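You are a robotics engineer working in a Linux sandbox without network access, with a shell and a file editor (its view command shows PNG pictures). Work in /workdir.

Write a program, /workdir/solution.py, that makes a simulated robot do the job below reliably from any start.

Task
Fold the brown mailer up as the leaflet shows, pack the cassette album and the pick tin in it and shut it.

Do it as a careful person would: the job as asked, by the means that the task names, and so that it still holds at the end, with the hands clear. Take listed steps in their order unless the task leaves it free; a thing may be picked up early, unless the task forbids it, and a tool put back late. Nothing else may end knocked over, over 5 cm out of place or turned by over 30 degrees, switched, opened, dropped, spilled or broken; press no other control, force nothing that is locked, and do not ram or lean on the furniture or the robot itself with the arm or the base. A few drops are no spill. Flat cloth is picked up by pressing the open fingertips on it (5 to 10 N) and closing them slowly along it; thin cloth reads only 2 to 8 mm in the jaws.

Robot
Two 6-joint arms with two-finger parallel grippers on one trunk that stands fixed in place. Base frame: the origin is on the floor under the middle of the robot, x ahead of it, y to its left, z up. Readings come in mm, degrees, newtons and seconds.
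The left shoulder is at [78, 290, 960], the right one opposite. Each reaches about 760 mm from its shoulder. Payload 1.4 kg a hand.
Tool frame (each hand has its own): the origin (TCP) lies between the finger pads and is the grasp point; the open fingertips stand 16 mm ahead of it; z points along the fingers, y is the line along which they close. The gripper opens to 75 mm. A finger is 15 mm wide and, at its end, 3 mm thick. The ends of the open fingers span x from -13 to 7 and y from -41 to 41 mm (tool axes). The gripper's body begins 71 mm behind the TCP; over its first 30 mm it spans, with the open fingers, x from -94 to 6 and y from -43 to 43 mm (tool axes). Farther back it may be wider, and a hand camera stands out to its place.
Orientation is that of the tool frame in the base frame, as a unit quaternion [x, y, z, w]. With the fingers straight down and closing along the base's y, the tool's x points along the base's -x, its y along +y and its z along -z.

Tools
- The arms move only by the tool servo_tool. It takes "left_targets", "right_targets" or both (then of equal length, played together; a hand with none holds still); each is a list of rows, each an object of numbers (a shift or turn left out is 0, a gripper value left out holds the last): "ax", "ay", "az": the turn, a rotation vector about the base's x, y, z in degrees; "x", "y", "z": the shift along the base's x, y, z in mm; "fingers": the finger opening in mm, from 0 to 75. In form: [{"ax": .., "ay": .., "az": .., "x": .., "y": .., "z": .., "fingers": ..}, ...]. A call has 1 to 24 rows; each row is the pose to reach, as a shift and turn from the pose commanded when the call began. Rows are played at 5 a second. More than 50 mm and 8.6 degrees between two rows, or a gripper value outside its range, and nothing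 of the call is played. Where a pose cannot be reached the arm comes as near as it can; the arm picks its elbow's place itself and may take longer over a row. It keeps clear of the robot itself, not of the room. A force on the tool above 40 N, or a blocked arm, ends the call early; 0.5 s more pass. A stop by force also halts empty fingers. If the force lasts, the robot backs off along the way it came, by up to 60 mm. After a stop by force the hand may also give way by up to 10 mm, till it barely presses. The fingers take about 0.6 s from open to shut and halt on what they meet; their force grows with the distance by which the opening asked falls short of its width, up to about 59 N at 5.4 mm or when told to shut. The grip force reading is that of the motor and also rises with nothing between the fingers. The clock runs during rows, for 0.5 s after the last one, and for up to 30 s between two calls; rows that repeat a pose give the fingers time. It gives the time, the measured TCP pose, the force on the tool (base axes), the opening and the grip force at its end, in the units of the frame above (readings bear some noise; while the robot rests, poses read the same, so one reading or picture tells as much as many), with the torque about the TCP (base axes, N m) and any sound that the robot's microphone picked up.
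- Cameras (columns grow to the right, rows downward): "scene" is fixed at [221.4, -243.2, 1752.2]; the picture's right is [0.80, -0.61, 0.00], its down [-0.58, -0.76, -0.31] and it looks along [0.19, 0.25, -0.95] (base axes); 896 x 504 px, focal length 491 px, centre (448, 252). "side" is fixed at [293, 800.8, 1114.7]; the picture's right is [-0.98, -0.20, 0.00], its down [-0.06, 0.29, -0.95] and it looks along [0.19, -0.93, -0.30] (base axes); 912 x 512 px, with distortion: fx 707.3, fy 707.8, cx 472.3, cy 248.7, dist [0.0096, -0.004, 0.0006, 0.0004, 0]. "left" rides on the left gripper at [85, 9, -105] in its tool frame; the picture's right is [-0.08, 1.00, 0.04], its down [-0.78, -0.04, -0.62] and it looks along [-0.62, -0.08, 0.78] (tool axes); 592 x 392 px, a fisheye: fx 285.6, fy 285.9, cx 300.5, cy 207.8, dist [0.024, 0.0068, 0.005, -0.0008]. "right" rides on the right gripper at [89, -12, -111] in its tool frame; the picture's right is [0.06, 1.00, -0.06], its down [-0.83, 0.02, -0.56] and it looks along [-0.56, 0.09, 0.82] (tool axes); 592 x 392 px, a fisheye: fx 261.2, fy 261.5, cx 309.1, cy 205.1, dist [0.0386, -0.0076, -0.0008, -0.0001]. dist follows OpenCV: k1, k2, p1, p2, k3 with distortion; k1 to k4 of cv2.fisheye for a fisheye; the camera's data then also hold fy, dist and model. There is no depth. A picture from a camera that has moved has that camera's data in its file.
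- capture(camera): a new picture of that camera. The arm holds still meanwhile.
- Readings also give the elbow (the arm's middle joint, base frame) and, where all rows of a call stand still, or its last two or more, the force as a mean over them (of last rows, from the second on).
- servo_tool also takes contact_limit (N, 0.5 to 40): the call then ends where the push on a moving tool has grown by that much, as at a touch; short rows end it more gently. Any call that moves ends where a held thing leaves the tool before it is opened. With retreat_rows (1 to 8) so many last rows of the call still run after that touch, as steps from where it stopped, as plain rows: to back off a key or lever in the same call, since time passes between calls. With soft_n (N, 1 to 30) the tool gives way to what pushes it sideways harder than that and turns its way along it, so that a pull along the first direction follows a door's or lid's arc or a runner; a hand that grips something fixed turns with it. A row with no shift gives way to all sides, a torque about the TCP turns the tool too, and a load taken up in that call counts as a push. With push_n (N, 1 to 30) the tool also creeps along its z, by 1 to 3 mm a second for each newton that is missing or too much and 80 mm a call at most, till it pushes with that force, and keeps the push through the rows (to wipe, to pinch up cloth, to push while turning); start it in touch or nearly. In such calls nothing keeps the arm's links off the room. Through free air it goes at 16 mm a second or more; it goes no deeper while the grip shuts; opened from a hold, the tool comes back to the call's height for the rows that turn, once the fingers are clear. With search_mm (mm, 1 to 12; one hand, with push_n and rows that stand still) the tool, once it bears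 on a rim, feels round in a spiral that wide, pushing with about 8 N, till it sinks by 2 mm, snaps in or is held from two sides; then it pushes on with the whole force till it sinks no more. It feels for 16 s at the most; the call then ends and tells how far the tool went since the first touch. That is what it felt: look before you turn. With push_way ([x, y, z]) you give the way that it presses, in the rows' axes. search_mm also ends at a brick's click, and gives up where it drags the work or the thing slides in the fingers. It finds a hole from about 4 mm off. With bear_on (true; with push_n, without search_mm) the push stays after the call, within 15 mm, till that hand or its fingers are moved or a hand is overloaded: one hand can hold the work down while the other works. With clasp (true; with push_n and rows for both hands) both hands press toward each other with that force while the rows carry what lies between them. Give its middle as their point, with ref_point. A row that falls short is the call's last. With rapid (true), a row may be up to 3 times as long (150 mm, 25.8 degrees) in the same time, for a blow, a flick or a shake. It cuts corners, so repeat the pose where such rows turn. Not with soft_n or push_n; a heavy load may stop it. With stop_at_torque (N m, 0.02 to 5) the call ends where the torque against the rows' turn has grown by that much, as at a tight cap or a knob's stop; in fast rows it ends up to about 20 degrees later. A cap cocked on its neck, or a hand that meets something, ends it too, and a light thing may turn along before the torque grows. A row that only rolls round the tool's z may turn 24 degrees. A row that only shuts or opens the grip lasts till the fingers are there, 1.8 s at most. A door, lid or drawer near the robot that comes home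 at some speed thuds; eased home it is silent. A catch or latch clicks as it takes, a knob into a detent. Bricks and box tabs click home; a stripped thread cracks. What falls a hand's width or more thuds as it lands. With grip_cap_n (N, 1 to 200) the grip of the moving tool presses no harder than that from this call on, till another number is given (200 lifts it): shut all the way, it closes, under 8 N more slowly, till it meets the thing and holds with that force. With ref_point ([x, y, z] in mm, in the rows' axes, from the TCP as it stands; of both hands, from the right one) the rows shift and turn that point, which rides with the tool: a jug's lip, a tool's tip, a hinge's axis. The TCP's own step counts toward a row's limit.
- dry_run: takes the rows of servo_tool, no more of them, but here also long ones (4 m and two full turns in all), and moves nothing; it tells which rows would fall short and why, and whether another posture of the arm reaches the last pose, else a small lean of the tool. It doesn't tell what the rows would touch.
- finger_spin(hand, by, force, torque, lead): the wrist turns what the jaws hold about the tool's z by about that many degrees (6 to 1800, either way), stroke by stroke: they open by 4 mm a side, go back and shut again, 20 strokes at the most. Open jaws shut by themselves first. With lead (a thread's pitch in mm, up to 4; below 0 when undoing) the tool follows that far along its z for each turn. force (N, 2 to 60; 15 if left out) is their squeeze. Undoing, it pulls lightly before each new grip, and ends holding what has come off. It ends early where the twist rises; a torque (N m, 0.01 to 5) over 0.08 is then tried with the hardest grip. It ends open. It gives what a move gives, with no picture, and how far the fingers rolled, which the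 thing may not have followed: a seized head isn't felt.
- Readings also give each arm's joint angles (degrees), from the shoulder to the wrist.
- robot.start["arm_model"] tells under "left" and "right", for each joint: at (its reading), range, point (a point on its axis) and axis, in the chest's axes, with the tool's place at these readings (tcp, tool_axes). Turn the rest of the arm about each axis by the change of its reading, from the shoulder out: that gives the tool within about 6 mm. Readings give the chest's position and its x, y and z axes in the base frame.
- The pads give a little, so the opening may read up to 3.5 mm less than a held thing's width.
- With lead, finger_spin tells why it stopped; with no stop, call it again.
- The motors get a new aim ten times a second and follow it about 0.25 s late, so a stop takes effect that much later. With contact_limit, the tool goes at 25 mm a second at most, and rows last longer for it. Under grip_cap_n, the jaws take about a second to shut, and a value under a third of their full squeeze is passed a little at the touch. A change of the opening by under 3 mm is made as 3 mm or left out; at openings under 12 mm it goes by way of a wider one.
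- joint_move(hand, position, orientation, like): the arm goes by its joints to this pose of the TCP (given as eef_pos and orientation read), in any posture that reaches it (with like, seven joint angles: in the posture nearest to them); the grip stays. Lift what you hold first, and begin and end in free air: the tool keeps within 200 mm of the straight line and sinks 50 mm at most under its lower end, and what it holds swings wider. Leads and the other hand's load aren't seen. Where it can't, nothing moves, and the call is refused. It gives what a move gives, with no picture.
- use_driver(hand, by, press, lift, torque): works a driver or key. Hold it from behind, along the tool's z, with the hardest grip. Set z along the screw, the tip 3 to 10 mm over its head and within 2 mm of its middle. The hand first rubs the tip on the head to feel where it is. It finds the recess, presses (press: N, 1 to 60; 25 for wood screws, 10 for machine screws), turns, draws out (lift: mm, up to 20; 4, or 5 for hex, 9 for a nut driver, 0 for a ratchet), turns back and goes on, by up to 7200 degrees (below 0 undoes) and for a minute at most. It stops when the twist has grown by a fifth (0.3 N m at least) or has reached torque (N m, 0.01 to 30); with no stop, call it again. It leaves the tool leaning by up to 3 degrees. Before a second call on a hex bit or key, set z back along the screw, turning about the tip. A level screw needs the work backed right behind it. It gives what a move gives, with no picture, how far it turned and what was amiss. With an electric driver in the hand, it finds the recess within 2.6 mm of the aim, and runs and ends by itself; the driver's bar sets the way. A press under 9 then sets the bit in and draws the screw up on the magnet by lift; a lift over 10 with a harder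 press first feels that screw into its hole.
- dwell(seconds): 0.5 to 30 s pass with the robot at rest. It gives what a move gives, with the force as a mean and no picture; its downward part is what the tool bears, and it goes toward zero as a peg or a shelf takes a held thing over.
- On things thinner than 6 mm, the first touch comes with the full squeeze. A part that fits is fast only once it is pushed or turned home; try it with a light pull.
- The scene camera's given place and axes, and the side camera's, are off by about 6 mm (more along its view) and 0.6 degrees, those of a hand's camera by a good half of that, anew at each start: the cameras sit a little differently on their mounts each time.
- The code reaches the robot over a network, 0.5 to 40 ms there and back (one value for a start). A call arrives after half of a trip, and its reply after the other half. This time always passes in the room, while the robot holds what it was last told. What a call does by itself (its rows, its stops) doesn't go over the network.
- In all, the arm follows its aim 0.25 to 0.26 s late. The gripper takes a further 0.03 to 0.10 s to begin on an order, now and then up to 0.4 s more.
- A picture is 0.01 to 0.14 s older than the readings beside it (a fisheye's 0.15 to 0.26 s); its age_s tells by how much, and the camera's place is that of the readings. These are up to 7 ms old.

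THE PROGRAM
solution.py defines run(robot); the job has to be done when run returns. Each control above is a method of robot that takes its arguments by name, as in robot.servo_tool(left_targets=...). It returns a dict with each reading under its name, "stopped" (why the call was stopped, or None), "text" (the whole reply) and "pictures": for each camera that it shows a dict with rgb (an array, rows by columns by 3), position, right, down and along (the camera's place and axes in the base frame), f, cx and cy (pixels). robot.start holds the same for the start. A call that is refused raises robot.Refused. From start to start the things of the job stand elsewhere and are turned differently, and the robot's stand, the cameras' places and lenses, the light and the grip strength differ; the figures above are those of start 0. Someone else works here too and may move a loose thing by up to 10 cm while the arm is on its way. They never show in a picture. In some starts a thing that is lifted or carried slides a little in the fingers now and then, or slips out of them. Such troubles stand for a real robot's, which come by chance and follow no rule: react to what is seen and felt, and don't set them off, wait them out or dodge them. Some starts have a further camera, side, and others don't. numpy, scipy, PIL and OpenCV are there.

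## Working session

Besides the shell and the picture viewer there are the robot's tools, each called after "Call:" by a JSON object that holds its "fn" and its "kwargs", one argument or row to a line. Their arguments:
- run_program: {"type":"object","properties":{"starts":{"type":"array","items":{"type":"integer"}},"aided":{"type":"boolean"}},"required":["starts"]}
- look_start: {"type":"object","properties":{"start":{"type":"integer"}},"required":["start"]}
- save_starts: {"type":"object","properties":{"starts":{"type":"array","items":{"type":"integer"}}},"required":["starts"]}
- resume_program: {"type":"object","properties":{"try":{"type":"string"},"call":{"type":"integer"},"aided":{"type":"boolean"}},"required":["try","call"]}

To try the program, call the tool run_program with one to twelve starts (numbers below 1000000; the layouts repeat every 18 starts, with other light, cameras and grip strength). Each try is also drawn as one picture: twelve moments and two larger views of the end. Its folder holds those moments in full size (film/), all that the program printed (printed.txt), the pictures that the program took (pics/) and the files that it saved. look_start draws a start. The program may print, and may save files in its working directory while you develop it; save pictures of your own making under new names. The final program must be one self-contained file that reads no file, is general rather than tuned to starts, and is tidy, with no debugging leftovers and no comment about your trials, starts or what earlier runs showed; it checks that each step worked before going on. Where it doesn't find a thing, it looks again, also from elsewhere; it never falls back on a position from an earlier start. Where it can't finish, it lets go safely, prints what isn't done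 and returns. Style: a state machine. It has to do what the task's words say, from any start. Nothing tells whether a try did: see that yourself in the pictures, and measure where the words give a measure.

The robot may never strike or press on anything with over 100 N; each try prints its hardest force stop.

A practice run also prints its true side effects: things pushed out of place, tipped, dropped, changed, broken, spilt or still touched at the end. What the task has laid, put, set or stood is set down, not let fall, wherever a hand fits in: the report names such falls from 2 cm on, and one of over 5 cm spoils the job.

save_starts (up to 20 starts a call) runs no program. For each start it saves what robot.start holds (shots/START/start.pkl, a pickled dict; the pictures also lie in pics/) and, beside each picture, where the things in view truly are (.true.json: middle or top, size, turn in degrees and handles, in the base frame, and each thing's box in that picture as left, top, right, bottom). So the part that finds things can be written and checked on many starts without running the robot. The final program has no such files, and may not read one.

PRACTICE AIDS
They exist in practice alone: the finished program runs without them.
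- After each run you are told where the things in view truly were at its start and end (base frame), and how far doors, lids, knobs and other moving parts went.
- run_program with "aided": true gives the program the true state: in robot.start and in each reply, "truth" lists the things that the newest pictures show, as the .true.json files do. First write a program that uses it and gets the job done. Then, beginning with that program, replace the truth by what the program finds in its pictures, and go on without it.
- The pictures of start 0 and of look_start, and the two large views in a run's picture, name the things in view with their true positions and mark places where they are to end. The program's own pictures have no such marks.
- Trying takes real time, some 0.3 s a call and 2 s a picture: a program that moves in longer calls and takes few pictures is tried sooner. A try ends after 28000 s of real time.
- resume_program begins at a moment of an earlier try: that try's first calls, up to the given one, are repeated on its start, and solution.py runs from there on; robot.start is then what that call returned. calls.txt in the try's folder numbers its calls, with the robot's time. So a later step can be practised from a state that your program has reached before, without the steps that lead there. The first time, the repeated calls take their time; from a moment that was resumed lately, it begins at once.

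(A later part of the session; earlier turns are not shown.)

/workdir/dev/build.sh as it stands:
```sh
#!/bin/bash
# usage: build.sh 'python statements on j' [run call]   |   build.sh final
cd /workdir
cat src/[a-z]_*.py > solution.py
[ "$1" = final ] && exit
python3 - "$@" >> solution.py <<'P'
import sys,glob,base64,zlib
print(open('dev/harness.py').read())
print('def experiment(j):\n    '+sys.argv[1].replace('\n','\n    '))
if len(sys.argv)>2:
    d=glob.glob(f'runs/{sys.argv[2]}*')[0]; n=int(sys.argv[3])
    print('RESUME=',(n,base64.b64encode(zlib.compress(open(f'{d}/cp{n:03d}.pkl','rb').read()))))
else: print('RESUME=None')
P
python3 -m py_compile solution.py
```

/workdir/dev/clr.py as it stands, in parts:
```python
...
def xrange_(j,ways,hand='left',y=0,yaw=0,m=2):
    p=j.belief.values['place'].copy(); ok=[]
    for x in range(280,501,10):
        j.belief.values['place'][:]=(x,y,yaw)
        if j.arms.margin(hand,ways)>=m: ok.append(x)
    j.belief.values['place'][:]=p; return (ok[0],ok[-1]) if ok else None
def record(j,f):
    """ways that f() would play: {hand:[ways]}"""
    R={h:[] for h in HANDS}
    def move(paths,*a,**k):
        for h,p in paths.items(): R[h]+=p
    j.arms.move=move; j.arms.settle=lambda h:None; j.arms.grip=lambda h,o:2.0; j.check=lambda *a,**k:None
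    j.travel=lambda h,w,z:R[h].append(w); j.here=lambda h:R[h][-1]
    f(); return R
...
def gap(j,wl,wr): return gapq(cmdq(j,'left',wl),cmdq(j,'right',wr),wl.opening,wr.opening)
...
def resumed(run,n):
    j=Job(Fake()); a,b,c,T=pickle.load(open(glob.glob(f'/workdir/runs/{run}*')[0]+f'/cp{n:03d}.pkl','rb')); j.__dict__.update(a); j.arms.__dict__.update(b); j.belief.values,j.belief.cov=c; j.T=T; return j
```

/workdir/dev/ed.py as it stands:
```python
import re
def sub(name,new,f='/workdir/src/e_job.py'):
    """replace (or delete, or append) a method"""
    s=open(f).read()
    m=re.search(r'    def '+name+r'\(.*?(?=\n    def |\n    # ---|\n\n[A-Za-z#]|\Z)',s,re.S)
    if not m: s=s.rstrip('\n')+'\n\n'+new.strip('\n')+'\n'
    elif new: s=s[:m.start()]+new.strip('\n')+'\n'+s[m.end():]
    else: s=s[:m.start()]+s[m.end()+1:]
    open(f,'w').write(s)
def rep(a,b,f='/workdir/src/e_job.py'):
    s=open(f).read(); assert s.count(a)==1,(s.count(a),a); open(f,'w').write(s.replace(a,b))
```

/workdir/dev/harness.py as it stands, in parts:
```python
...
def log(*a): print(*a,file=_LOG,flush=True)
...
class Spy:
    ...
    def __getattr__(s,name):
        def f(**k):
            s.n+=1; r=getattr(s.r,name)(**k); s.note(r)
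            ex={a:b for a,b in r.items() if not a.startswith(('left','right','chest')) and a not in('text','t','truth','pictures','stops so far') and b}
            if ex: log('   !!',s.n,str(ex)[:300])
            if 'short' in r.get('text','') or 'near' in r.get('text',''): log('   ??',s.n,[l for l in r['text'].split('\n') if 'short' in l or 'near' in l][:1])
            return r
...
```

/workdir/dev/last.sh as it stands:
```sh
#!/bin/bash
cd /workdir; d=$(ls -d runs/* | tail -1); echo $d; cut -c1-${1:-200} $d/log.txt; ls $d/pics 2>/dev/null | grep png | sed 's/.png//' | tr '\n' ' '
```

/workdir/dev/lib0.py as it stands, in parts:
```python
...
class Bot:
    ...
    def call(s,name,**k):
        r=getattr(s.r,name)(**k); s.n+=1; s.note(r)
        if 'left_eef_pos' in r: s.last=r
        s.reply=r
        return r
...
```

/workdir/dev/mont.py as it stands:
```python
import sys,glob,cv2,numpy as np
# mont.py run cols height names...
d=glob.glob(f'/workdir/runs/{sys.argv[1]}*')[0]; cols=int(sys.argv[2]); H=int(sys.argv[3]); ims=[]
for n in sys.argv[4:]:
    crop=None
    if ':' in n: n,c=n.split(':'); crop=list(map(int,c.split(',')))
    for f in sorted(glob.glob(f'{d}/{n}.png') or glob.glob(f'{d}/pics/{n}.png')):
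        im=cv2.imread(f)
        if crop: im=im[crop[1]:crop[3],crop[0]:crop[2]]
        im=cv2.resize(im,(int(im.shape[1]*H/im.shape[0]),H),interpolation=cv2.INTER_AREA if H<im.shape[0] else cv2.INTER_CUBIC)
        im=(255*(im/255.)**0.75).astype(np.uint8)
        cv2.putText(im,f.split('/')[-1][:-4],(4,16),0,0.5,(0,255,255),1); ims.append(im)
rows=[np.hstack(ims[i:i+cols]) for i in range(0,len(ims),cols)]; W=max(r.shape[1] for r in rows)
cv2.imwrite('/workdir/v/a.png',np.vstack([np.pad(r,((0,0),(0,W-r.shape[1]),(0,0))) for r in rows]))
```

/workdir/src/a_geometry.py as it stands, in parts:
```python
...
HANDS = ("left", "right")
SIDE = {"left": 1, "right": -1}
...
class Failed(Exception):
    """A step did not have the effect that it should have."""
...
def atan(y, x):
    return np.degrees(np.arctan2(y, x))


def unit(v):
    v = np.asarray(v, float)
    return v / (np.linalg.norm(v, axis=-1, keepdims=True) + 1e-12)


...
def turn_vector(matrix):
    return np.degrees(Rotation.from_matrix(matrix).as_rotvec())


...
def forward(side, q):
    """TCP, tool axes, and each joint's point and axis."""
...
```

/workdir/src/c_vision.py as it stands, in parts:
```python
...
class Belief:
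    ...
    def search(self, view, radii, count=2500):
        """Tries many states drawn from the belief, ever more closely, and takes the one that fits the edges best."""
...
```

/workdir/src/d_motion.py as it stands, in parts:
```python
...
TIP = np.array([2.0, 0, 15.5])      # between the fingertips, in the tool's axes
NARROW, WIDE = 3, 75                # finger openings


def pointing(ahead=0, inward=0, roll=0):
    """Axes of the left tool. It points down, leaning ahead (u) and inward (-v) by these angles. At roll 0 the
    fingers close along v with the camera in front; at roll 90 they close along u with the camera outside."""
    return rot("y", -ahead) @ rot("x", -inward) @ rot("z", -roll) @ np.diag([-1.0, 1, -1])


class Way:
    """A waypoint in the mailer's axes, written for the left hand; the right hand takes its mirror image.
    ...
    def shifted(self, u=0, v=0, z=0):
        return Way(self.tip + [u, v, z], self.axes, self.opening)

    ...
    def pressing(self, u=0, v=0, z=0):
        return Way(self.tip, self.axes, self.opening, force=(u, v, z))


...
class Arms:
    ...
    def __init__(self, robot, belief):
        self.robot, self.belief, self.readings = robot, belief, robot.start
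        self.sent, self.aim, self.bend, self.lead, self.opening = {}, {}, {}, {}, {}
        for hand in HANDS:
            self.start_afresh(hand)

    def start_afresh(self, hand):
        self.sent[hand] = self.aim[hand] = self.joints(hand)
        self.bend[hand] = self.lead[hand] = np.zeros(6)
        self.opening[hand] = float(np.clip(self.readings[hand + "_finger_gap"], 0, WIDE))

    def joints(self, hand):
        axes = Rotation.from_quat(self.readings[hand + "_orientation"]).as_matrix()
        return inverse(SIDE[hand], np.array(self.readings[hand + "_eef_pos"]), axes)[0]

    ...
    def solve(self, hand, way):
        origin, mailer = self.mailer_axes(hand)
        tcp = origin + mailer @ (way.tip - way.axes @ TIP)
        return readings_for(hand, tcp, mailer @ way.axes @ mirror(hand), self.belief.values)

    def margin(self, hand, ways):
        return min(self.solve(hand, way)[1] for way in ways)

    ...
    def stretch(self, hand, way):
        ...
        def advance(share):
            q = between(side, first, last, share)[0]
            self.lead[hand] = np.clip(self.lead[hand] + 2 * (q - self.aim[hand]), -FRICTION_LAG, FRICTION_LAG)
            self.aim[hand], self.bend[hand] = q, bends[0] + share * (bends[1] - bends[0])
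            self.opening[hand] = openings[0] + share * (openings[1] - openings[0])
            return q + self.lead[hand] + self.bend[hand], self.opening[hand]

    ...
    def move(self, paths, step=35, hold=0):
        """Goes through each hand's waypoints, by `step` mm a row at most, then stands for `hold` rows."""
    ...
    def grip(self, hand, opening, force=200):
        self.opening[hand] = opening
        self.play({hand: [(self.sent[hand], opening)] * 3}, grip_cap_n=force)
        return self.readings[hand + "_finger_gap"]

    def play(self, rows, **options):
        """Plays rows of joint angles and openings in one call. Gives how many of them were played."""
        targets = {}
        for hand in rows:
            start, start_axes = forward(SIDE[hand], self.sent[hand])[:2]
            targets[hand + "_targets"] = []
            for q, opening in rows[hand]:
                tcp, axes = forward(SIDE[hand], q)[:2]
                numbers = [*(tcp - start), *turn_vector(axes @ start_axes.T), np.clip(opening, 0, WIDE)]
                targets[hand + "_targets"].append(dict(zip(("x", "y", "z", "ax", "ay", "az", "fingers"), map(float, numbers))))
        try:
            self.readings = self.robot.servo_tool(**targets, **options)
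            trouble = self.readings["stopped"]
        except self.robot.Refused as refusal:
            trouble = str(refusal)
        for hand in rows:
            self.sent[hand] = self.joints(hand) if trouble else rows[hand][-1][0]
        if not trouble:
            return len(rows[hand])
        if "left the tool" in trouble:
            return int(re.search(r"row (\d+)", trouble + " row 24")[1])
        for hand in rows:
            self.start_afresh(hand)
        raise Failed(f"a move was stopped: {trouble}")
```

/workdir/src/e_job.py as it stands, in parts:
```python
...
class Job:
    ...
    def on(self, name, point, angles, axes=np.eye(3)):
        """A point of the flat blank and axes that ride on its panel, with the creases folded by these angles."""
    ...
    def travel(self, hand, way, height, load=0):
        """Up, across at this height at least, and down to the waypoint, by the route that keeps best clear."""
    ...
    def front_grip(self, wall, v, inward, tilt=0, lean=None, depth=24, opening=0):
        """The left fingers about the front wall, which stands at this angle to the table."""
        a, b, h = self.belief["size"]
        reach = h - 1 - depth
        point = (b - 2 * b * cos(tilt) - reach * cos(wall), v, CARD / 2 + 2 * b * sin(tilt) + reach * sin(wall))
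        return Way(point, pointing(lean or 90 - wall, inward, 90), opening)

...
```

Call:
{"fn": "resume_program", "kwargs": {
  "try": "071_start0",
  "call": 216,
  "aided": true
}}

```text
start 0: the program ran to its end; ended at 554 s after 32 calls; force stops 0; side effects: order front is still touched; picture: runs/072_start0/film.png
truly, at the start (base frame, mm): brown mailer middle [386.0, 23.0, 739.0], turned -93.0 degrees; cassette album middle [509.0, 304.0, 771.0], turned -88.0 degrees; brown mailer inside top [390.0, 23.0, 740.0], turned -93.0 degrees; pick tin middle [470.0, -324.0, 746.0], turned 140.0 degrees; brown mailer left front ear middle [308.0, 147.0, 739.0], turned to -0.0 degrees (shut 90.0, open 0.0); brown mailer left outer wall middle [393.0, 151.0, 739.0], turned to -0.0 degrees (shut 90.0, open 0.0); brown mailer left wall top middle [394.0, 183.0, 739.0], turned to 0.0 degrees (shut 90.0, open 0.0); brown mailer front wall middle [301.0, 27.0, 739.0], turned to 0.0 degrees (shut 90.0, open 0.0); brown mailer left inner wall middle [396.0, 215.0, 739.0], turned to 0.0 degrees (shut 90.0, open 0.0); brown mailer left back ear middle [477.0, 139.0, 739.0], turned to 0.0 degrees (shut 90.0, open 0.0); brown mailer back wall middle [472.0, 19.0, 739.0], turned to -0.0 degrees (shut 90.0, open 0.0); brown mailer right front ear middle [296.0, -93.0, 739.0], turned to -0.0 degrees (shut 90.0, open 0.0); brown mailer right outer wall middle [380.0, -104.0, 739.0], turned to -0.0 degrees (shut 90.0, open 0.0); brown mailer left lid wing middle [562.0, 123.0, 739.0], turned to 0.0 degrees (shut 90.0, open 0.0); brown mailer lid middle [556.0, 15.0, 739.0], turned to -0.0 degrees (shut 90.0, open 0.0); brown mailer right wall top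 middle [378.0, -137.0, 739.0], turned to 0.0 degrees (shut 90.0, open 0.0)
truly, at the end (base frame, mm): brown mailer middle [413.0, -32.0, 739.0], turned -85.0 degrees; cassette album middle [429.0, -32.0, 749.0], turned -83.0 degrees; brown mailer inside top [417.0, -31.0, 741.0], turned -85.0 degrees; pick tin middle [412.0, -32.0, 766.0], turned -174.0 degrees; brown mailer front wall middle [356.0, -37.0, 768.0], turned to 89.3 degrees (shut 90.0, open 0.0); brown mailer right inner wall middle [421.0, -123.0, 770.0], turned to 98.8 degrees (shut 90.0, open 0.0); brown mailer right wall top middle [422.0, -126.0, 798.0], turned to 80.3 degrees (shut 90.0, open 0.0); brown mailer right outer wall middle [422.0, -130.0, 769.0], turned to 89.6 degrees (shut 90.0, open 0.0); brown mailer tuck flap middle [454.0, -28.0, 925.0], turned to 49.5 degrees (shut 90.0, open 0.0); brown mailer right back ear middle [453.0, -123.0, 768.0], turned to 89.5 degrees (shut 90.0, open 0.0); brown mailer left lid wing middle [442.0, 60.0, 854.0], turned to 86.3 degrees (shut 90.0, open 0.0); brown mailer right lid wing middle [459.0, -117.0, 854.0], turned to 85.2 degrees (shut 90.0, open 0.0); brown mailer back wall middle [469.0, -26.0, 769.0], turned to 89.3 degrees (shut 90.0, open 0.0); brown mailer lid middle [471.0, -26.0, 853.0], turned to -1.2 degrees (shut 90.0, open 0.0); brown mailer left inner wall middle [404.0, 59.0, 770.0], turned to 99.1 degrees (shut 90.0, open 0.0); brown mailer left wall top middle [404.0, 63.0, 798.0], turned to 80.1 degrees (shut 90.0, open 0.0)
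truly, parts that move: brown mailer left front ear turns from 90 (shut) to 0 (open) degrees: -0 at the start, -0 to 89.5 on the way, 89.5 at the end; brown mailer left outer wall turns from 90 (shut) to 0 (open) degrees: -0 at the start, -0 to 89.6 on the way, 89.6 at the end; brown mailer left wall top turns from 90 (shut) to 0 (open) degrees: 0 at the start, 0 to 80.1 on the way, 80.1 at the end; brown mailer front wall turns from 90 (shut) to 0 (open) degrees: 0 at the start, 0 to 89.4 on the way, 89.3 at the end; brown mailer left inner wall turns from 90 (shut) to 0 (open) degrees: 0 at the start, 0 to 99.1 on the way, 99.1 at the end; brown mailer left back ear turns from 90 (shut) to 0 (open) degrees: 0 at the start, 0 to 0 on the way, 0 at the end; brown mailer back wall turns from 90 (shut) to 0 (open) degrees: -0 at the start, -0 to 91.1 on the way, 89.3 at the end; brown mailer right front ear turns from 90 (shut) to 0 (open) degrees: -0 at the start, -0 to 89.5 on the way, 89.5 at the end
```

```bash
cd /workdir && dev/last.sh
```

```text
runs/072_start0
216 AID (-0.3 -0.8 0.1) 0 bm=[411,-31,739]-84/0 ca=[427,-31,749]-83/90 pt=[410,-31,766]-173/0 lfe=90 low=90 lwt=80 F=89 liw=99 lbe=90 B=89 rfe=90 row=90 L=-1 rwt=80 riw=99 rbe=90 rlw=10
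217 travel l(-60 45 69) g36 e(-3 -1 -2) F(0 1 1)  
218 hold_front l(-55 48 33) g36 e(2 2 1) F(0 0 1)  
220 hold_front l(-55 49 31) g3 e(2 3 -1) F(-1 1 11)  ca=[427,-31,750]-83/90
221 travel r(84 153 127) g13 e(0 -1 0) F(-2 -1 0)  
222 fold_wing r(39 84 109) g53 e(-2 -3 -1) F(2 2 -1)  ca=[427,-31,749]-83/90 pt=[410,-32,766]-173/0 L=1 rlw=98
223 fold_wing r(47 56 108) g16 e(2 2 -2) F(-2 2 1)  bm=[412,-30,739]-84/0 ca=[427,-31,749]-82/90 pt=[411,-31,766]-173/0 B=91 L=3 rlw=159
224 fold_wing r(39 142 138) g47 e(1 0 1) F(-2 -1 0)  L=0 rlw=85
225 AID (-0.1 -0.3 -0.0) [47] 
226 snap ('side',) 
227 travel r(-1 200 99) g3 e(-1 0 -1) F(1 0 0)  
228 let_go l(-55 47 33) g3 e(2 0 2) F(0 -1 0)  ca=[428,-30,749]-82/90 pt=[411,-30,766]-173/0
230 let_go l(-52 84 76) g32 e(3 2 0) F(1 0 -1)  
231 travel l(4 201 103) g3 e(4 1 3) F(0 0 0)  
232 travel r(-60 46 71) g36 e(-1 0 -1) F(0 0 1)  
233 hold_front r(-57 46 32) g36 e(0 0 0) F(0 0 1)  
235 hold_front r(-57 48 31) g2 e(0 2 -1) F(0 0 9)  ca=[428,-31,749]-83/90 pt=[411,-31,766]-173/0
236 travel l(83 153 126) g13 e(0 0 -1) F(-2 0 0)  
237 fold_wing l(40 83 113) g52 e(-1 -4 3) F(-2 2 1)  bm=[411,-30,739]-83/0 ca=[427,-30,749]-82/90 llw=102
238 fold_wing l(47 55 108) g16 e(2 2 -2) F(-2 3 1)  bm=[412,-31,739]-84/0 ca=[428,-31,749]-83/90 pt=[412,-32,766]-174/0 llw=161 L=3
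239 fold_wing l(40 142 137) g47 e(1 0 1) F(1 0 -1)  llw=86 L=0
240 AID (0.1 0.5 0.1) [40] 
241 snap ('side',) 
242 travel l(50 72 224) g50 e(-1 -2 0) F(-2 1 0)  
243 bend_tuck l(39 52 189) g24 e(0 1 -2) F(2 -1 0)  L=3
245 bend_tuck l(59 53 166) g2 e(3 3 -1) F(-3 6 3) M-2  bm=[410,-30,739]-83/0 ca=[426,-30,749]-82/90 pt=[410,-31,766]-173/0 B=87 L=-8 T=99
246 bend_tuck l(2 51 211) g40 e(0 1 0) F(1 -1 -1)  bm=[413,-32,739]-85/0 ca=[429,-32,749]-83/90 pt=[412,-32,766]-174/0 B=89 L=-1 T=50
247 AID (-0.3 -0.2 0.3) [56] 
248 snap ('side',) 
END bm=[413,-32,739]-85/0 ca=[429,-32,749]-83/90 pt=[412,-32,766]-174/0 lfe=90 low=90 lwt=80 F=89 liw=99 lbe=90 B=89 rfe=90 row=90 llw=86 L=-1 rwt=80 riw=99 rbe=90 rlw=85 T=50
269_scene 278_right 279_side 295_left 296_side 302_left 303_side 
```

```bash
cd /workdir && python3 - <<'E'
import sys,time; sys.path.insert(0,'/workdir/dev')
from clr import *
j=resumed('072',248)
a,b,h=j.belief['size']; print(a,b,h)
hold=j.front_grip(89,46,38,0,None,28).pressing(z=-12)
e=3*b+h-6
def vee(lid,tuck,inward,v,rt=33,rl=33):
    p=j.on('tuck',(e+rt,v,0),(90,lid,tuck))[0]; q=j.on('lid',(e-rl,v,0),(90,lid))[0]; d=q-p
    return Way((p+q)/2,pointing(atan(d[2],d[0]),inward,90),np.linalg.norm(d))
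for inward in (0,20,40):
  for lid in (10,20,30,40,64,75):
    w=vee(lid,105,inward,30)
    print(inward,lid,w.tip,round(w.opening),[round(j.arms.margin(h,[w])) for h in HANDS],xrange_(j,[w]),gap(j,w,hold),j.arms.solve('left',w)[0].round())
E
```

```text
98.0462913570721 56.796795565744155 59.31942113688921
0 10 [ 26.3  30.  144.4] 43 [-88, -59] None 46 [ 35.  76.  14. 115.  71. -51.]
0 20 [ 12.1  30.  137.8] 43 [-49, -21] (280, 300) 39 [ 38.  74.  14. 108.  76. -46.]
0 30 [ -0.8  30.  128.8] 43 [-11, 7] (280, 390) 29 [ 41.  72.  14. 101.  83. -41.]
0 40 [-11.9  30.  117.8] 43 [15, 27] (280, 470) 16 [ 45.  53.  52.  75.  90. -37.]
0 64 [-29.5  30.   84.8] 43 [51, 55] (290, 500) -30 [ 54.  39.  89.  39. 111. -31.]
0 75 [-32.7  30.   67.9] 43 [55, 49] (300, 500) -21 [ 58.  40.  99.  25. 121. -29.]
20 10 [ 26.3  30.  144.4] 43 [-40, -30] (280, 310) 67 [ 29.  73.  14. 106.  56. -51.]
20 20 [ 12.1  30.  137.8] 43 [-1, 1] (280, 390) 49 [ 32.  64.  27.  91.  62. -47.]
20 30 [ -0.8  30.  128.8] 43 [25, 24] (280, 470) 43 [ 36.  45.  63.  65.  68. -43.]
20 40 [-11.9  30.  117.8] 43 [42, 42] (280, 500) 37 [ 39.  35.  83.  48.  76. -41.]
20 64 [-29.5  30.   84.8] 43 [61, 46] (290, 500) 7 [ 50.  26. 114.  11.  97. -40.]
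20 75 [-32.7  30.   67.9] 43 [52, 34] (310, 500) 5 [ 54.  27. 123.  -6. 107. -41.]
40 10 [ 26.3  30.  144.4] 43 [11, -10] (280, 390) 61 [ 24.  59.  44.  79.  41. -47.]
40 20 [ 12.1  30.  137.8] 43 [33, 17] (280, 460) 51 [ 27.  43.  71.  57.  46. -44.]
40 30 [ -0.8  30.  128.8] 43 [51, 37] (280, 500) 50 [ 30.  33.  89.  39.  52. -43.]
40 40 [-11.9  30.  117.8] 43 [59, 51] (280, 500) 46 [ 33.  25. 104.  23.  59. -42.]
40 64 [-29.5  30.   84.8] 43 [44, 36] (290, 500) 44 [ 42.  20. 131. -15.  78. -45.]
40 75 [-32.7  30.   67.9] 43 [36, 25] (320, 500) 33 [ 46.  24. 139. -34.  87. -49.]
```

```bash
cd /workdir && cat > /tmp/e.py <<'E'
import sys; sys.path.insert(0,'/workdir/dev')
from ed import *
sub('astride_tuck','''
    def astride_tuck(self, lid, tuck, force=0, room=0):
        """One fingertip on the tuck flap and the other on the lid, equally far from their crease."""
        a, b, h = self.belief["size"]
        front = self.on("tuck", (3 * b + h + 28, 10, 0), (90, lid, tuck))[0]
        back = self.on("lid", (3 * b + h - 40, 10, 0), (90, lid))[0]
        axes = pointing(max(lid + tuck / 2 - 90, -12), 30, 90)
        return Way(front, axes, (back - front) @ axes[:, 1] + room, -1, force * unit([b, 10, h] - front))
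''')
sub('take_tuck','''
    def take_tuck(self, hand):
        """Presses the tuck flap down and holds it between the fingers, a little past square to the lid."""
        lid, tuck, at = self.belief["lid"], self.belief["tuck"], self.astride_tuck
        first = at(lid, tuck, 0, 25)
        self.travel(hand, first.shifted(10, 0, 10), 210)
        self.arms.move({hand: [first, at(12, 62, 1, 20), at(20, 82, 6, 10), at(26, 102, 10, 2)]}, 5, hold=2)
        self.arms.move({hand: [at(28, 108, 8), at(28, 108)]}, 3, hold=2)
''')
sub('shut_lid','''
    def shut_lid(self, hand):
        a, b, h = self.belief["size"]
        self.arms.move({hand: [self.astride_tuck(lid, 108).pressing(z=-2) for lid in range(35, 56, 7)]}, 5, hold=2)
        self.arms.move({hand: [self.astride_tuck(lid, 108).pressing(z=-2) for lid in range(62, 74, 5)]}, 3, hold=2)
''')
E
python3 /tmp/e.py; dev/build.sh 'j.check([])
aside=lambda h:j.travel(h,Way((0,200,100),pointing(10,30,30)),90)
j.take_tuck("left"); snap("side"); need("T",98)
j.let_go("right"); aside("right"); snap("right")
j.shut_lid("left"); snap("right","side")' 072 248
```

```text
(no output)
```

Call:
{"fn": "resume_program", "kwargs": {
  "try": "072_start0",
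  "call": 248,
  "aided": true
}}

```text
start 0: the program ran to its end; ended at 566 s after 6 calls; force stops 0; side effects: order front is still touched; order lid is still touched; order flap is still touched; picture: runs/073_start0/film.png
truly, at the start (base frame, mm): brown mailer middle [386.0, 23.0, 739.0], turned -93.0 degrees; cassette album middle [509.0, 304.0, 771.0], turned -88.0 degrees; brown mailer inside top [390.0, 23.0, 740.0], turned -93.0 degrees; pick tin middle [470.0, -324.0, 746.0], turned 140.0 degrees; brown mailer left front ear middle [308.0, 147.0, 739.0], turned to -0.0 degrees (shut 90.0, open 0.0); brown mailer left outer wall middle [393.0, 151.0, 739.0], turned to -0.0 degrees (shut 90.0, open 0.0); brown mailer left wall top middle [394.0, 183.0, 739.0], turned to 0.0 degrees (shut 90.0, open 0.0); brown mailer front wall middle [301.0, 27.0, 739.0], turned to 0.0 degrees (shut 90.0, open 0.0); brown mailer left inner wall middle [396.0, 215.0, 739.0], turned to 0.0 degrees (shut 90.0, open 0.0); brown mailer left back ear middle [477.0, 139.0, 739.0], turned to 0.0 degrees (shut 90.0, open 0.0); brown mailer back wall middle [472.0, 19.0, 739.0], turned to -0.0 degrees (shut 90.0, open 0.0); brown mailer right front ear middle [296.0, -93.0, 739.0], turned to -0.0 degrees (shut 90.0, open 0.0); brown mailer right outer wall middle [380.0, -104.0, 739.0], turned to -0.0 degrees (shut 90.0, open 0.0); brown mailer left lid wing middle [562.0, 123.0, 739.0], turned to 0.0 degrees (shut 90.0, open 0.0); brown mailer lid middle [556.0, 15.0, 739.0], turned to -0.0 degrees (shut 90.0, open 0.0); brown mailer right wall top middle [378.0, -137.0, 739.0], turned to 0.0 degrees (shut 90.0, open 0.0)
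truly, at the end (base frame, mm): brown mailer middle [412.0, -31.0, 739.0], turned -83.0 degrees; cassette album middle [428.0, -31.0, 749.0], turned -82.0 degrees; pick tin middle [412.0, -32.0, 766.0], turned -173.0 degrees; brown mailer lid middle [460.0, -26.0, 852.0], turned to 6.0 degrees (shut 90.0, open 0.0); brown mailer tuck flap middle [435.0, -28.0, 924.0], turned to 38.3 degrees (shut 90.0, open 0.0); brown mailer right front ear middle [391.0, -129.0, 767.0], turned to 89.5 degrees (shut 90.0, open 0.0); brown mailer front wall middle [356.0, -38.0, 768.0], turned to 89.3 degrees (shut 90.0, open 0.0); brown mailer right inner wall middle [423.0, -122.0, 770.0], turned to 98.8 degrees (shut 90.0, open 0.0); brown mailer right wall top middle [423.0, -126.0, 798.0], turned to 80.4 degrees (shut 90.0, open 0.0); brown mailer right outer wall middle [423.0, -129.0, 768.0], turned to 89.6 degrees (shut 90.0, open 0.0); brown mailer left lid wing middle [429.0, 60.0, 850.0], turned to 86.3 degrees (shut 90.0, open 0.0); brown mailer right lid wing middle [449.0, -116.0, 850.0], turned to 85.2 degrees (shut 90.0, open 0.0); brown mailer left wall top middle [401.0, 64.0, 798.0], turned to 80.1 degrees (shut 90.0, open 0.0); brown mailer back wall middle [467.0, -25.0, 768.0], turned to 91.3 degrees (shut 90.0, open 0.0); brown mailer left inner wall middle [402.0, 60.0, 770.0], turned to 99.1 degrees (shut 90.0, open 0.0); brown mailer left outer wall middle [401.0, 67.0, 768.0], turned to 89.6 degrees (shut 90.0, open 0.0)
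truly, parts that move: brown mailer left front ear turns from 90 (shut) to 0 (open) degrees: -0 at the start, -0 to -0 on the way, -0 at the end; brown mailer left outer wall turns from 90 (shut) to 0 (open) degrees: -0 at the start, -0 to 89.6 on the way, 89.6 at the end; brown mailer left wall top turns from 90 (shut) to 0 (open) degrees: 0 at the start, 0 to 80.1 on the way, 80.1 at the end; brown mailer front wall turns from 90 (shut) to 0 (open) degrees: 0 at the start, 0 to 89.4 on the way, 89.3 at the end; brown mailer left inner wall turns from 90 (shut) to 0 (open) degrees: 0 at the start, 0 to 99.1 on the way, 99.1 at the end; brown mailer left back ear turns from 90 (shut) to 0 (open) degrees: 0 at the start, 0 to 0 on the way, 0 at the end; brown mailer back wall turns from 90 (shut) to 0 (open) degrees: -0 at the start, -0 to 91.3 on the way, 91.3 at the end; brown mailer right front ear turns from 90 (shut) to 0 (open) degrees: -0 at the start, -0 to 89.5 on the way, 89.5 at the end
```

```bash
cd /workdir && dev/last.sh
```

```text
runs/073_start0
248 AID (-0.3 -0.2 0.3) 0 bm=[413,-32,739]-85/0 ca=[429,-32,749]-83/90 pt=[412,-32,766]-174/0 lfe=90 low=90 lwt=80 F=89 liw=99 lbe=90 B=89 rfe=90 row=90 llw=86 L=-1 rwt=80 riw=99 rbe=90 rlw=85 T=50
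249 travel l(52 26 183) g61 e(-23 16 -13) F(-2 0 0) M-38  L=-4 T=44
250 take_tuck l(33 14 125) g47 e(29 4 -8) F(3 -1 0) M-20  bm=[413,-32,739]-84/0 ca=[428,-32,749]-83/90 B=91 L=1 T=51
   !! 251 {'stopped': 'stopped in row 4 (left hand): the held thing left the tool; the commanded pose is now the measured one', 'stopped in row 4 (left hand)': 'the held thing left the tool; the comma
252 take_tuck l(24 13 128) g43 e(22 3 -1) F(4 1 1)  bm=[412,-31,739]-83/0 ca=[428,-31,749]-82/90 pt=[412,-32,766]-173/0 L=6 T=38
253 snap ('side',) 
File "solution.py", line 1309, in experiment | File "solution.py", line 1295, in need | <run_path>.Failed: T=38.3 | 
254 snap ('side',) 
END bm=[412,-31,739]-83/0 ca=[428,-31,749]-82/90 pt=[412,-32,766]-173/0 lfe=90 low=90 lwt=80 F=89 liw=99 lbe=90 B=91 rfe=90 row=90 llw=86 L=6 rwt=80 riw=99 rbe=90 rlw=85 T=38
305_side 310_side 311_side 
```

```bash
cd /workdir && python3 - <<'E'
import sys,time; sys.path.insert(0,'/workdir/dev')
from ed import *
rep("pointing(max(lid + tuck / 2 - 90, -12), 30, 90)","pointing(max(lid + tuck / 2 - 90, 38 - tuck / 2), 36, 90)")
from clr import *
j=resumed('072',248)
hold=j.front_grip(89,46,38,0,None,28).pressing(z=-12)
for f in (j.take_tuck,j.shut_lid):
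  R=record(j,lambda:f('left'))
  for w in R['left']: print(w.tip,round(w.opening),[round(j.arms.margin(h,[w])) for h in HANDS],xrange_(j,[w]),gap(j,w,hold))
E
dev/build.sh 'j.check([])
aside=lambda h:j.travel(h,Way((0,200,100),pointing(10,30,30)),90)
j.take_tuck("left"); snap("side"); need("T",98)
j.let_go("right"); aside("right"); snap("right")
j.shut_lid("left"); snap("right","side")' 072 248
```

```text
[ 62.6  10.  206.3] 36 [47, 42] (280, 490) 85
[ 52.6  10.  196.3] 36 [51, 46] (280, 500) 74
[ 29.3  10.  180.2] 55 [49, 43] (280, 500) 49
[ 15.   10.  154.7] 58 [43, 35] (280, 490) 39
[  4.4  10.  132.4] 47 [37, 26] (280, 470) 42
[  2.1  10.  129.3] 42 [44, 35] (280, 490) 37
[  2.1  10.  129.3] 42 [44, 35] (280, 490) 29
[ -6.   10.  122.2] 42 [56, 48] (280, 500) 31
[-13.1  10.  114. ] 42 [66, 57] (280, 500) 27
[-19.2  10.  105.1] 42 [65, 57] (280, 500) 26
[-27.4  10.   86.9] 42 [52, 40] (290, 500) 22
[-29.5  10.   79.4] 42 [47, 35] (300, 500) 16
[-30.8  10.   71.8] 42 [44, 30] (310, 500) 9
```

Call:
{"fn": "resume_program", "kwargs": {
  "try": "072_start0",
  "call": 248,
  "aided": true
}}

```text
start 0: the program ran to its end; ended at 581 s after 14 calls; force stops 0; side effects: order lid is still touched; order flap is still touched; picture: runs/074_start0/film.png
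truly, at the start (base frame, mm): brown mailer middle [386.0, 23.0, 739.0], turned -93.0 degrees; cassette album middle [509.0, 304.0, 771.0], turned -88.0 degrees; brown mailer inside top [390.0, 23.0, 740.0], turned -93.0 degrees; pick tin middle [470.0, -324.0, 746.0], turned 140.0 degrees; brown mailer left front ear middle [308.0, 147.0, 739.0], turned to -0.0 degrees (shut 90.0, open 0.0); brown mailer left outer wall middle [393.0, 151.0, 739.0], turned to -0.0 degrees (shut 90.0, open 0.0); brown mailer left wall top middle [394.0, 183.0, 739.0], turned to 0.0 degrees (shut 90.0, open 0.0); brown mailer front wall middle [301.0, 27.0, 739.0], turned to 0.0 degrees (shut 90.0, open 0.0); brown mailer left inner wall middle [396.0, 215.0, 739.0], turned to 0.0 degrees (shut 90.0, open 0.0); brown mailer left back ear middle [477.0, 139.0, 739.0], turned to 0.0 degrees (shut 90.0, open 0.0); brown mailer back wall middle [472.0, 19.0, 739.0], turned to -0.0 degrees (shut 90.0, open 0.0); brown mailer right front ear middle [296.0, -93.0, 739.0], turned to -0.0 degrees (shut 90.0, open 0.0); brown mailer right outer wall middle [380.0, -104.0, 739.0], turned to -0.0 degrees (shut 90.0, open 0.0); brown mailer left lid wing middle [562.0, 123.0, 739.0], turned to 0.0 degrees (shut 90.0, open 0.0); brown mailer lid middle [556.0, 15.0, 739.0], turned to -0.0 degrees (shut 90.0, open 0.0); brown mailer right wall top middle [378.0, -137.0, 739.0], turned to 0.0 degrees (shut 90.0, open 0.0)
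truly, at the end (base frame, mm): brown mailer middle [373.0, -38.0, 739.0], turned -81.0 degrees; cassette album middle [392.0, -37.0, 749.0], turned -79.0 degrees; brown mailer inside top [377.0, -38.0, 741.0], turned -81.0 degrees; pick tin middle [381.0, -37.0, 766.0], turned -168.0 degrees; brown mailer lid middle [402.0, -34.0, 846.0], turned to 27.5 degrees (shut 90.0, open 0.0); brown mailer tuck flap middle [371.0, -38.0, 868.0], turned to 140.6 degrees (shut 90.0, open 0.0); brown mailer left lid wing middle [369.0, 51.0, 836.0], turned to 86.2 degrees (shut 90.0, open 0.0); brown mailer back wall middle [429.0, -29.0, 768.0], turned to 91.1 degrees (shut 90.0, open 0.0); brown mailer left wall top middle [358.0, 56.0, 798.0], turned to 80.2 degrees (shut 90.0, open 0.0); brown mailer right lid wing middle [399.0, -130.0, 837.0], turned to 68.4 degrees (shut 90.0, open 0.0); brown mailer front wall middle [318.0, -47.0, 768.0], turned to 90.6 degrees (shut 90.0, open 0.0); brown mailer left inner wall middle [359.0, 52.0, 770.0], turned to 99.0 degrees (shut 90.0, open 0.0); brown mailer left outer wall middle [358.0, 59.0, 768.0], turned to 89.6 degrees (shut 90.0, open 0.0); brown mailer right wall top middle [388.0, -132.0, 797.0], turned to 95.4 degrees (shut 90.0, open 0.0); brown mailer left front ear middle [328.0, 51.0, 767.0], turned to 89.5 degrees (shut 90.0, open 0.0); brown mailer right inner wall middle [388.0, -129.0, 768.0], turned to 84.1 degrees (shut 90.0, open 0.0)
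truly, parts that move: brown mailer left front ear turns from 90 (shut) to 0 (open) degrees: -0 at the start, -0 to 89.5 on the way, 89.5 at the end; brown mailer left outer wall turns from 90 (shut) to 0 (open) degrees: -0 at the start, -0 to 89.6 on the way, 89.6 at the end; brown mailer left wall top turns from 90 (shut) to 0 (open) degrees: 0 at the start, 0 to 80.2 on the way, 80.2 at the end; brown mailer front wall turns from 90 (shut) to 0 (open) degrees: 0 at the start, 0 to 91.2 on the way, 90.6 at the end; brown mailer left inner wall turns from 90 (shut) to 0 (open) degrees: 0 at the start, 0 to 99.1 on the way, 99 at the end; brown mailer left back ear turns from 90 (shut) to 0 (open) degrees: 0 at the start, 0 to 89.5 on the way, 89.5 at the end; brown mailer back wall turns from 90 (shut) to 0 (open) degrees: -0 at the start, -0 to 91.3 on the way, 91.1 at the end; brown mailer right front ear turns from 90 (shut) to 0 (open) degrees: -0 at the start, -0 to -0 on the way, -0 at the end
```

```bash
cd /workdir && dev/last.sh
```

```text
runs/074_start0
248 AID (-0.3 -0.2 0.3) 0 bm=[413,-32,739]-85/0 ca=[429,-32,749]-83/90 pt=[412,-32,766]-174/0 lfe=90 low=90 lwt=80 F=89 liw=99 lbe=90 B=89 rfe=90 row=90 llw=86 L=-1 rwt=80 riw=99 rbe=90 rlw=85 T=50
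249 travel l(63 13 208) g37 e(1 3 2) F(0 0 0)  
250 take_tuck l(32 9 127) g47 e(27 -1 -5) F(-3 1 2)  B=91 L=4 T=125
   !! 251 {'stopped': 'stopped in row 3 (left hand): the held thing left the tool; the commanded pose is now the measured one', 'stopped in row 3 (left hand)': 'the held thing left the tool; the comma
252 take_tuck l(24 8 129) g42 e(21 -2 -1) F(4 0 -1)  bm=[411,-31,741]-84/2 ca=[427,-31,751]-83/92 pt=[410,-32,768]-173/2 F=91 L=2 T=131
253 snap ('side',) 
254 let_go r(-62 43 34) g2 e(-4 -2 2) F(-5 1 -2)  bm=[403,-28,741]-83/1 ca=[419,-29,751]-82/90 pt=[403,-29,768]-173/1 L=3
256 let_go r(-43 64 90) g32 e(12 -11 11) F(0 0 -1)  bm=[386,-35,739]-78/0 ca=[405,-33,749]-76/90 pt=[391,-34,766]-167/0 L=0 rlw=80 T=134
257 travel r(12 191 109) g4 e(12 -9 9) F(-2 0 0)  bm=[384,-36,739]-78/0 ca=[403,-34,749]-76/90 pt=[389,-35,766]-166/0 B=90 rlw=67
258 snap ('right',) 
259 shut_lid l(-14 9 109) g42 e(5 -1 4) F(3 0 4)  bm=[378,-36,739]-79/0 ca=[397,-35,749]-77/90 pt=[385,-36,766]-167/0 B=91 L=14
260 shut_lid l(-14 4 94) g42 e(17 -6 22) F(-4 5 17)  bm=[373,-38,739]-81/0 ca=[392,-37,749]-79/90 pt=[381,-37,766]-168/0 L=28 rwt=95 riw=84 rlw=68 T=141
262 snap ('right', 'side') 
END bm=[373,-38,739]-81/0 ca=[392,-37,749]-79/90 pt=[381,-37,766]-168/0 lfe=90 low=90 lwt=80 F=91 liw=99 lbe=90 B=91 rfe=90 row=90 llw=86 L=28 rwt=95 riw=84 rbe=90 rlw=68 T=141
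306_side 311_side 316_right 319_right 320_side 
```

```bash
cd /workdir && python3 dev/mont.py 074 3 330 311_side:300,100,650,420 316_right 320_side:300,100,650,420
```

```text
(no output)
```

View /workdir/v/a.png

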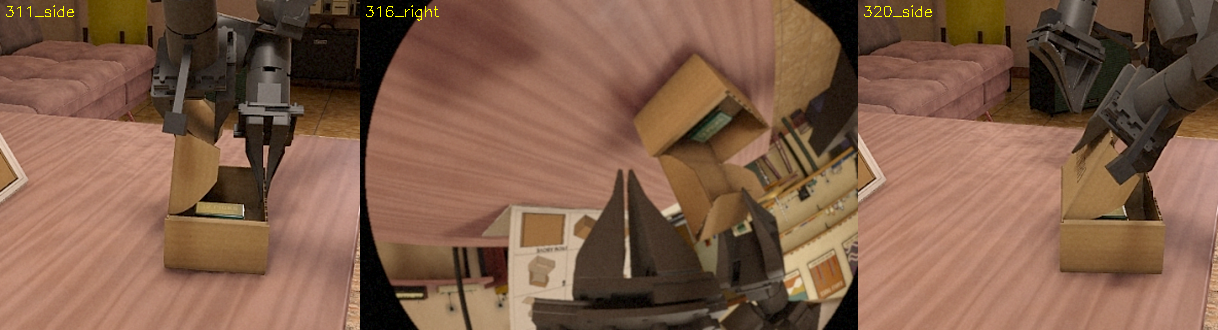

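```bash
cd /workdir && grep -o "stopped in row 3.*" runs/074_start0/log.txt | head -1; python3 - <<'E'
import sys,time; sys.path.insert(0,'/workdir/dev')
from ed import *
rep("at(12, 62, 1, 20), at(20, 82, 6, 10), at(26, 102, 10, 2)]","at(12, 62, 0, 20), at(20, 82, 1.5, 10), at(26, 102, 3, 2)]")
rep("[at(28, 108, 8), at(28, 108)]","[at(28, 108, 2), at(28, 108)]")
sub('play','''
    def play(self, rows, **options):
        """Plays rows of joint angles and openings in one call. Gives how many of them were played."""
        targets, count = {}, len(next(iter(rows.values())))
        for hand in HANDS:
            start, start_axes = forward(SIDE[hand], self.sent[hand])[:2]
            for q, opening in rows.get(hand, [(self.command(hand), None)] * count * self.halted):
                tcp, axes = forward(SIDE[hand], q)[:2]
                numbers = [*(tcp - start), *turn_vector(axes @ start_axes.T)] + [min(max(opening, 0), WIDE)] * (hand in rows)
                targets.setdefault(hand + "_targets", []).append(dict(zip(ROW_KEYS, map(float, numbers))))
                self.sent[hand] = q
        try:
            self.readings = self.robot.servo_tool(**targets, **options)
            trouble = self.readings["stopped"]
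            self.sounds += self.readings.get("heard") or ""
        except self.robot.Refused as refusal:
            trouble = str(refusal)
        self.halted = bool(trouble)
        if not trouble:
            return count
        self.sent = {hand: self.joints(hand) for hand in HANDS}
        if "left the tool" in trouble:
            return int(re.search(r"row (\\d+)", trouble + " row 24")[1])
        for hand in rows:
            self.start_afresh(hand)
        raise Failed(f"a move was stopped: {trouble}")
''','/workdir/src/d_motion.py')
M='/workdir/src/d_motion.py'
rep("[(self.command(hand), None)]","[(self.command(hand), 0)]",M)
rep("            return q + self.lead[hand] + self.bend[hand], self.opening[hand]","            return self.command(hand), self.opening[hand]",M)
rep("    def joints(self, hand):","    def command(self, hand):\n        return self.aim[hand] + self.lead[hand] + self.bend[hand]\n\n    def joints(self, hand):",M)
rep("[(self.sent[hand], opening)] * 3","[(self.command(hand), opening)] * 3",M)
rep("        for hand in HANDS:\n            self.start_afresh(hand)\n\n    def start","        self.halted, self.sounds = False, \"\"\n        for hand in HANDS:\n            self.start_afresh(hand)\n\n    def start",M)
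rep("NARROW, WIDE = 3, 75                # finger openings\n","NARROW, WIDE = 3, 75                # finger openings\nROW_KEYS = (\"x\", \"y\", \"z\", \"ax\", \"ay\", \"az\", \"fingers\")\n",M)
rep("if ex: log('   !!',s.n,str(ex)[:300])","if ex: log('   !!',s.n,str(ex.get('stopped') or ex)[:90])",'/workdir/dev/harness.py')
E
dev/build.sh 'j.check([])
aside=lambda h:j.travel(h,Way((0,200,100),pointing(10,30,30)),90)
j.take_tuck("left"); snap("side"); need("T",98,122)
j.let_go("right"); aside("right"); snap("right")
j.shut_lid("left"); snap("right","side")' 072 248
```

```text
stopped in row 3 (left hand): the held thing left the tool; the commanded pose is now the measured one', 'stopped in row 3 (left hand)': 'the held thing left the tool; the commanded pose is now the measured one'}
```

Call:
{"fn": "resume_program", "kwargs": {
  "try": "072_start0",
  "call": 248,
  "aided": true
}}

```text
start 0: the program ran to its end; ended at 564 s after 4 calls; force stops 1, the hardest at 42 N; side effects: order front is still touched; order flap is still touched; picture: runs/075_start0/film.png
truly, at the start (base frame, mm): brown mailer middle [386.0, 23.0, 739.0], turned -93.0 degrees; cassette album middle [509.0, 304.0, 771.0], turned -88.0 degrees; brown mailer inside top [390.0, 23.0, 740.0], turned -93.0 degrees; pick tin middle [470.0, -324.0, 746.0], turned 140.0 degrees; brown mailer left front ear middle [308.0, 147.0, 739.0], turned to -0.0 degrees (shut 90.0, open 0.0); brown mailer left outer wall middle [393.0, 151.0, 739.0], turned to -0.0 degrees (shut 90.0, open 0.0); brown mailer left wall top middle [394.0, 183.0, 739.0], turned to 0.0 degrees (shut 90.0, open 0.0); brown mailer front wall middle [301.0, 27.0, 739.0], turned to 0.0 degrees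 (shut 90.0, open 0.0); brown mailer left inner wall middle [396.0, 215.0, 739.0], turned to 0.0 degrees (shut 90.0, open 0.0); brown mailer left back ear middle [477.0, 139.0, 739.0], turned to 0.0 degrees (shut 90.0, open 0.0); brown mailer back wall middle [472.0, 19.0, 739.0], turned to -0.0 degrees (shut 90.0, open 0.0); brown mailer right front ear middle [296.0, -93.0, 739.0], turned to -0.0 degrees (shut 90.0, open 0.0); brown mailer right outer wall middle [380.0, -104.0, 739.0], turned to -0.0 degrees (shut 90.0, open 0.0); brown mailer left lid wing middle [562.0, 123.0, 739.0], turned to 0.0 degrees (shut 90.0, open 0.0); brown mailer lid middle [556.0, 15.0, 739.0], turned to -0.0 degrees (shut 90.0, open 0.0); brown mailer right wall top middle [378.0, -137.0, 739.0], turned to 0.0 degrees (shut 90.0, open 0.0)
truly, at the end (base frame, mm): brown mailer middle [413.0, -32.0, 739.0], turned -85.0 degrees; cassette album middle [429.0, -32.0, 749.0], turned -83.0 degrees; brown mailer inside top [417.0, -32.0, 740.0], turned -85.0 degrees; pick tin middle [412.0, -33.0, 766.0], turned -174.0 degrees; brown mailer tuck flap middle [415.0, -32.0, 903.0], turned to 76.7 degrees (shut 90.0, open 0.0); brown mailer right front ear middle [390.0, -130.0, 767.0], turned to 89.5 degrees (shut 90.0, open 0.0); brown mailer front wall middle [356.0, -37.0, 768.0], turned to 88.7 degrees (shut 90.0, open 0.0); brown mailer right inner wall middle [422.0, -123.0, 770.0], turned to 98.8 degrees (shut 90.0, open 0.0); brown mailer lid middle [454.0, -28.0, 851.0], turned to 13.0 degrees (shut 90.0, open 0.0); brown mailer right wall top middle [422.0, -127.0, 798.0], turned to 80.3 degrees (shut 90.0, open 0.0); brown mailer right outer wall middle [422.0, -130.0, 768.0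], turned to 89.6 degrees (shut 90.0, open 0.0); brown mailer right back ear middle [453.0, -124.0, 766.0], turned to 89.5 degrees (shut 90.0, open 0.0); brown mailer left lid wing middle [425.0, 58.0, 846.0], turned to 86.3 degrees (shut 90.0, open 0.0); brown mailer right lid wing middle [442.0, -118.0, 846.0], turned to 85.2 degrees (shut 90.0, open 0.0); brown mailer back wall middle [469.0, -27.0, 768.0], turned to 91.3 degrees (shut 90.0, open 0.0); brown mailer left wall top middle [404.0, 63.0, 798.0], turned to 80.1 degrees (shut 90.0, open 0.0)
truly, parts that move: brown mailer left front ear turns from 90 (shut) to 0 (open) degrees: -0 at the start, -0 to -0 on the way, -0 at the end; brown mailer left outer wall turns from 90 (shut) to 0 (open) degrees: -0 at the start, -0 to -0 on the way, -0 at the end; brown mailer left wall top turns from 90 (shut) to 0 (open) degrees: 0 at the start, 0 to 80.1 on the way, 80.1 at the end; brown mailer front wall turns from 90 (shut) to 0 (open) degrees: 0 at the start, 0 to 89.3 on the way, 88.7 at the end; brown mailer left inner wall turns from 90 (shut) to 0 (open) degrees: 0 at the start, 0 to 99.1 on the way, 99.1 at the end; brown mailer left back ear turns from 90 (shut) to 0 (open) degrees: 0 at the start, 0 to 0 on the way, 0 at the end; brown mailer back wall turns from 90 (shut) to 0 (open) degrees: -0 at the start, -0 to 91.3 on the way, 91.3 at the end; brown mailer right front ear turns from 90 (shut) to 0 (open) degrees: -0 at the start, -0 to 89.5 on the way, 89.5 at the end
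```

```bash
cd /workdir && dev/last.sh
```

```text
runs/075_start0
248 AID (-0.3 -0.2 0.3) 0 bm=[413,-32,739]-85/0 ca=[429,-32,749]-83/90 pt=[412,-32,766]-174/0 lfe=90 low=90 lwt=80 F=89 liw=99 lbe=90 B=89 rfe=90 row=90 llw=86 L=-1 rwt=80 riw=99 rbe=90 rlw=85 T=50
249 travel l(62 12 209) g37 e(0 2 3) F(0 0 0)  
250 take_tuck l(24 8 153) g47 e(20 -2 21) F(4 16 32)  B=91 L=13 T=77
   !! 251 stopped in row 4 (left hand): the force on the tool passed its limit at 42 N (the readings
251 take_tuck l(26 8 165) g44 e(24 -2 36) F(-1 7 13)  pt=[412,-33,766]-174/0
File "solution.py", line 716, in move | File "solution.py", line 752, in play | <run_path>.Failed: a move was stopped: stopped in row 4 (left hand): the force on the tool passed its limit at 42 N (the
252 snap ('side',) 
END bm=[413,-32,739]-85/0 ca=[429,-32,749]-83/90 pt=[412,-33,766]-174/0 lfe=90 low=90 lwt=80 F=89 liw=99 lbe=90 B=91 rfe=90 row=90 llw=86 L=13 rwt=80 riw=99 rbe=90 rlw=85 T=77
306_side 310_side 
```

```bash
cd /workdir && python3 dev/mont.py 075 2 420 306_side:400,130,620,340 310_side:400,130,620,340
```

```text
(no output)
```

View /workdir/v/a.png

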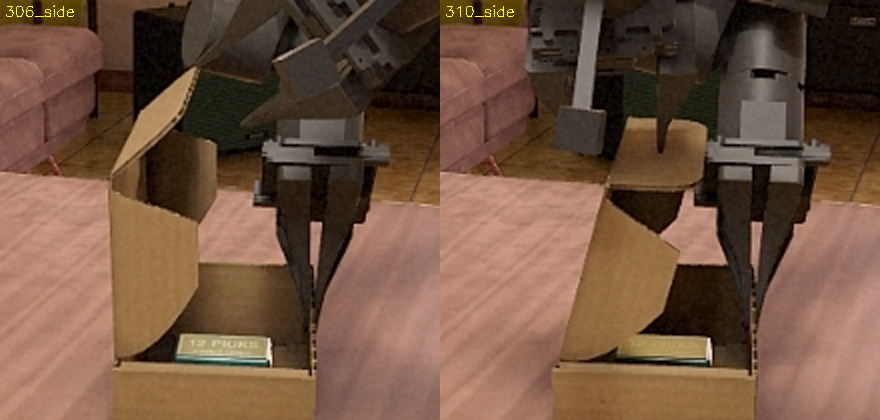

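```bash
cd /workdir; python3 - <<'E'
import sys,time; sys.path.insert(0,'/workdir/dev')
from ed import *
rep("at(12, 62, 0, 20), at(20, 82, 1.5, 10), at(26, 102, 3, 2)]","at(4, 62, 0, 20), at(8, 82, 1.5, 10), at(17, 100, 3, 3)]")
rep("[at(28, 108, 2), at(28, 108)]","[at(23, 107, 2), at(28, 108)]")
E
dev/build.sh 'j.check([])
aside=lambda h:j.travel(h,Way((0,200,100),pointing(10,30,30)),90)
j.let_go("right"); aside("right"); j.check(["right"])
j.take_tuck("left"); snap("side","right"); need("T",98,122)
j.shut_lid("left"); snap("right","side")' 072 248
```

```text
(no output)
```

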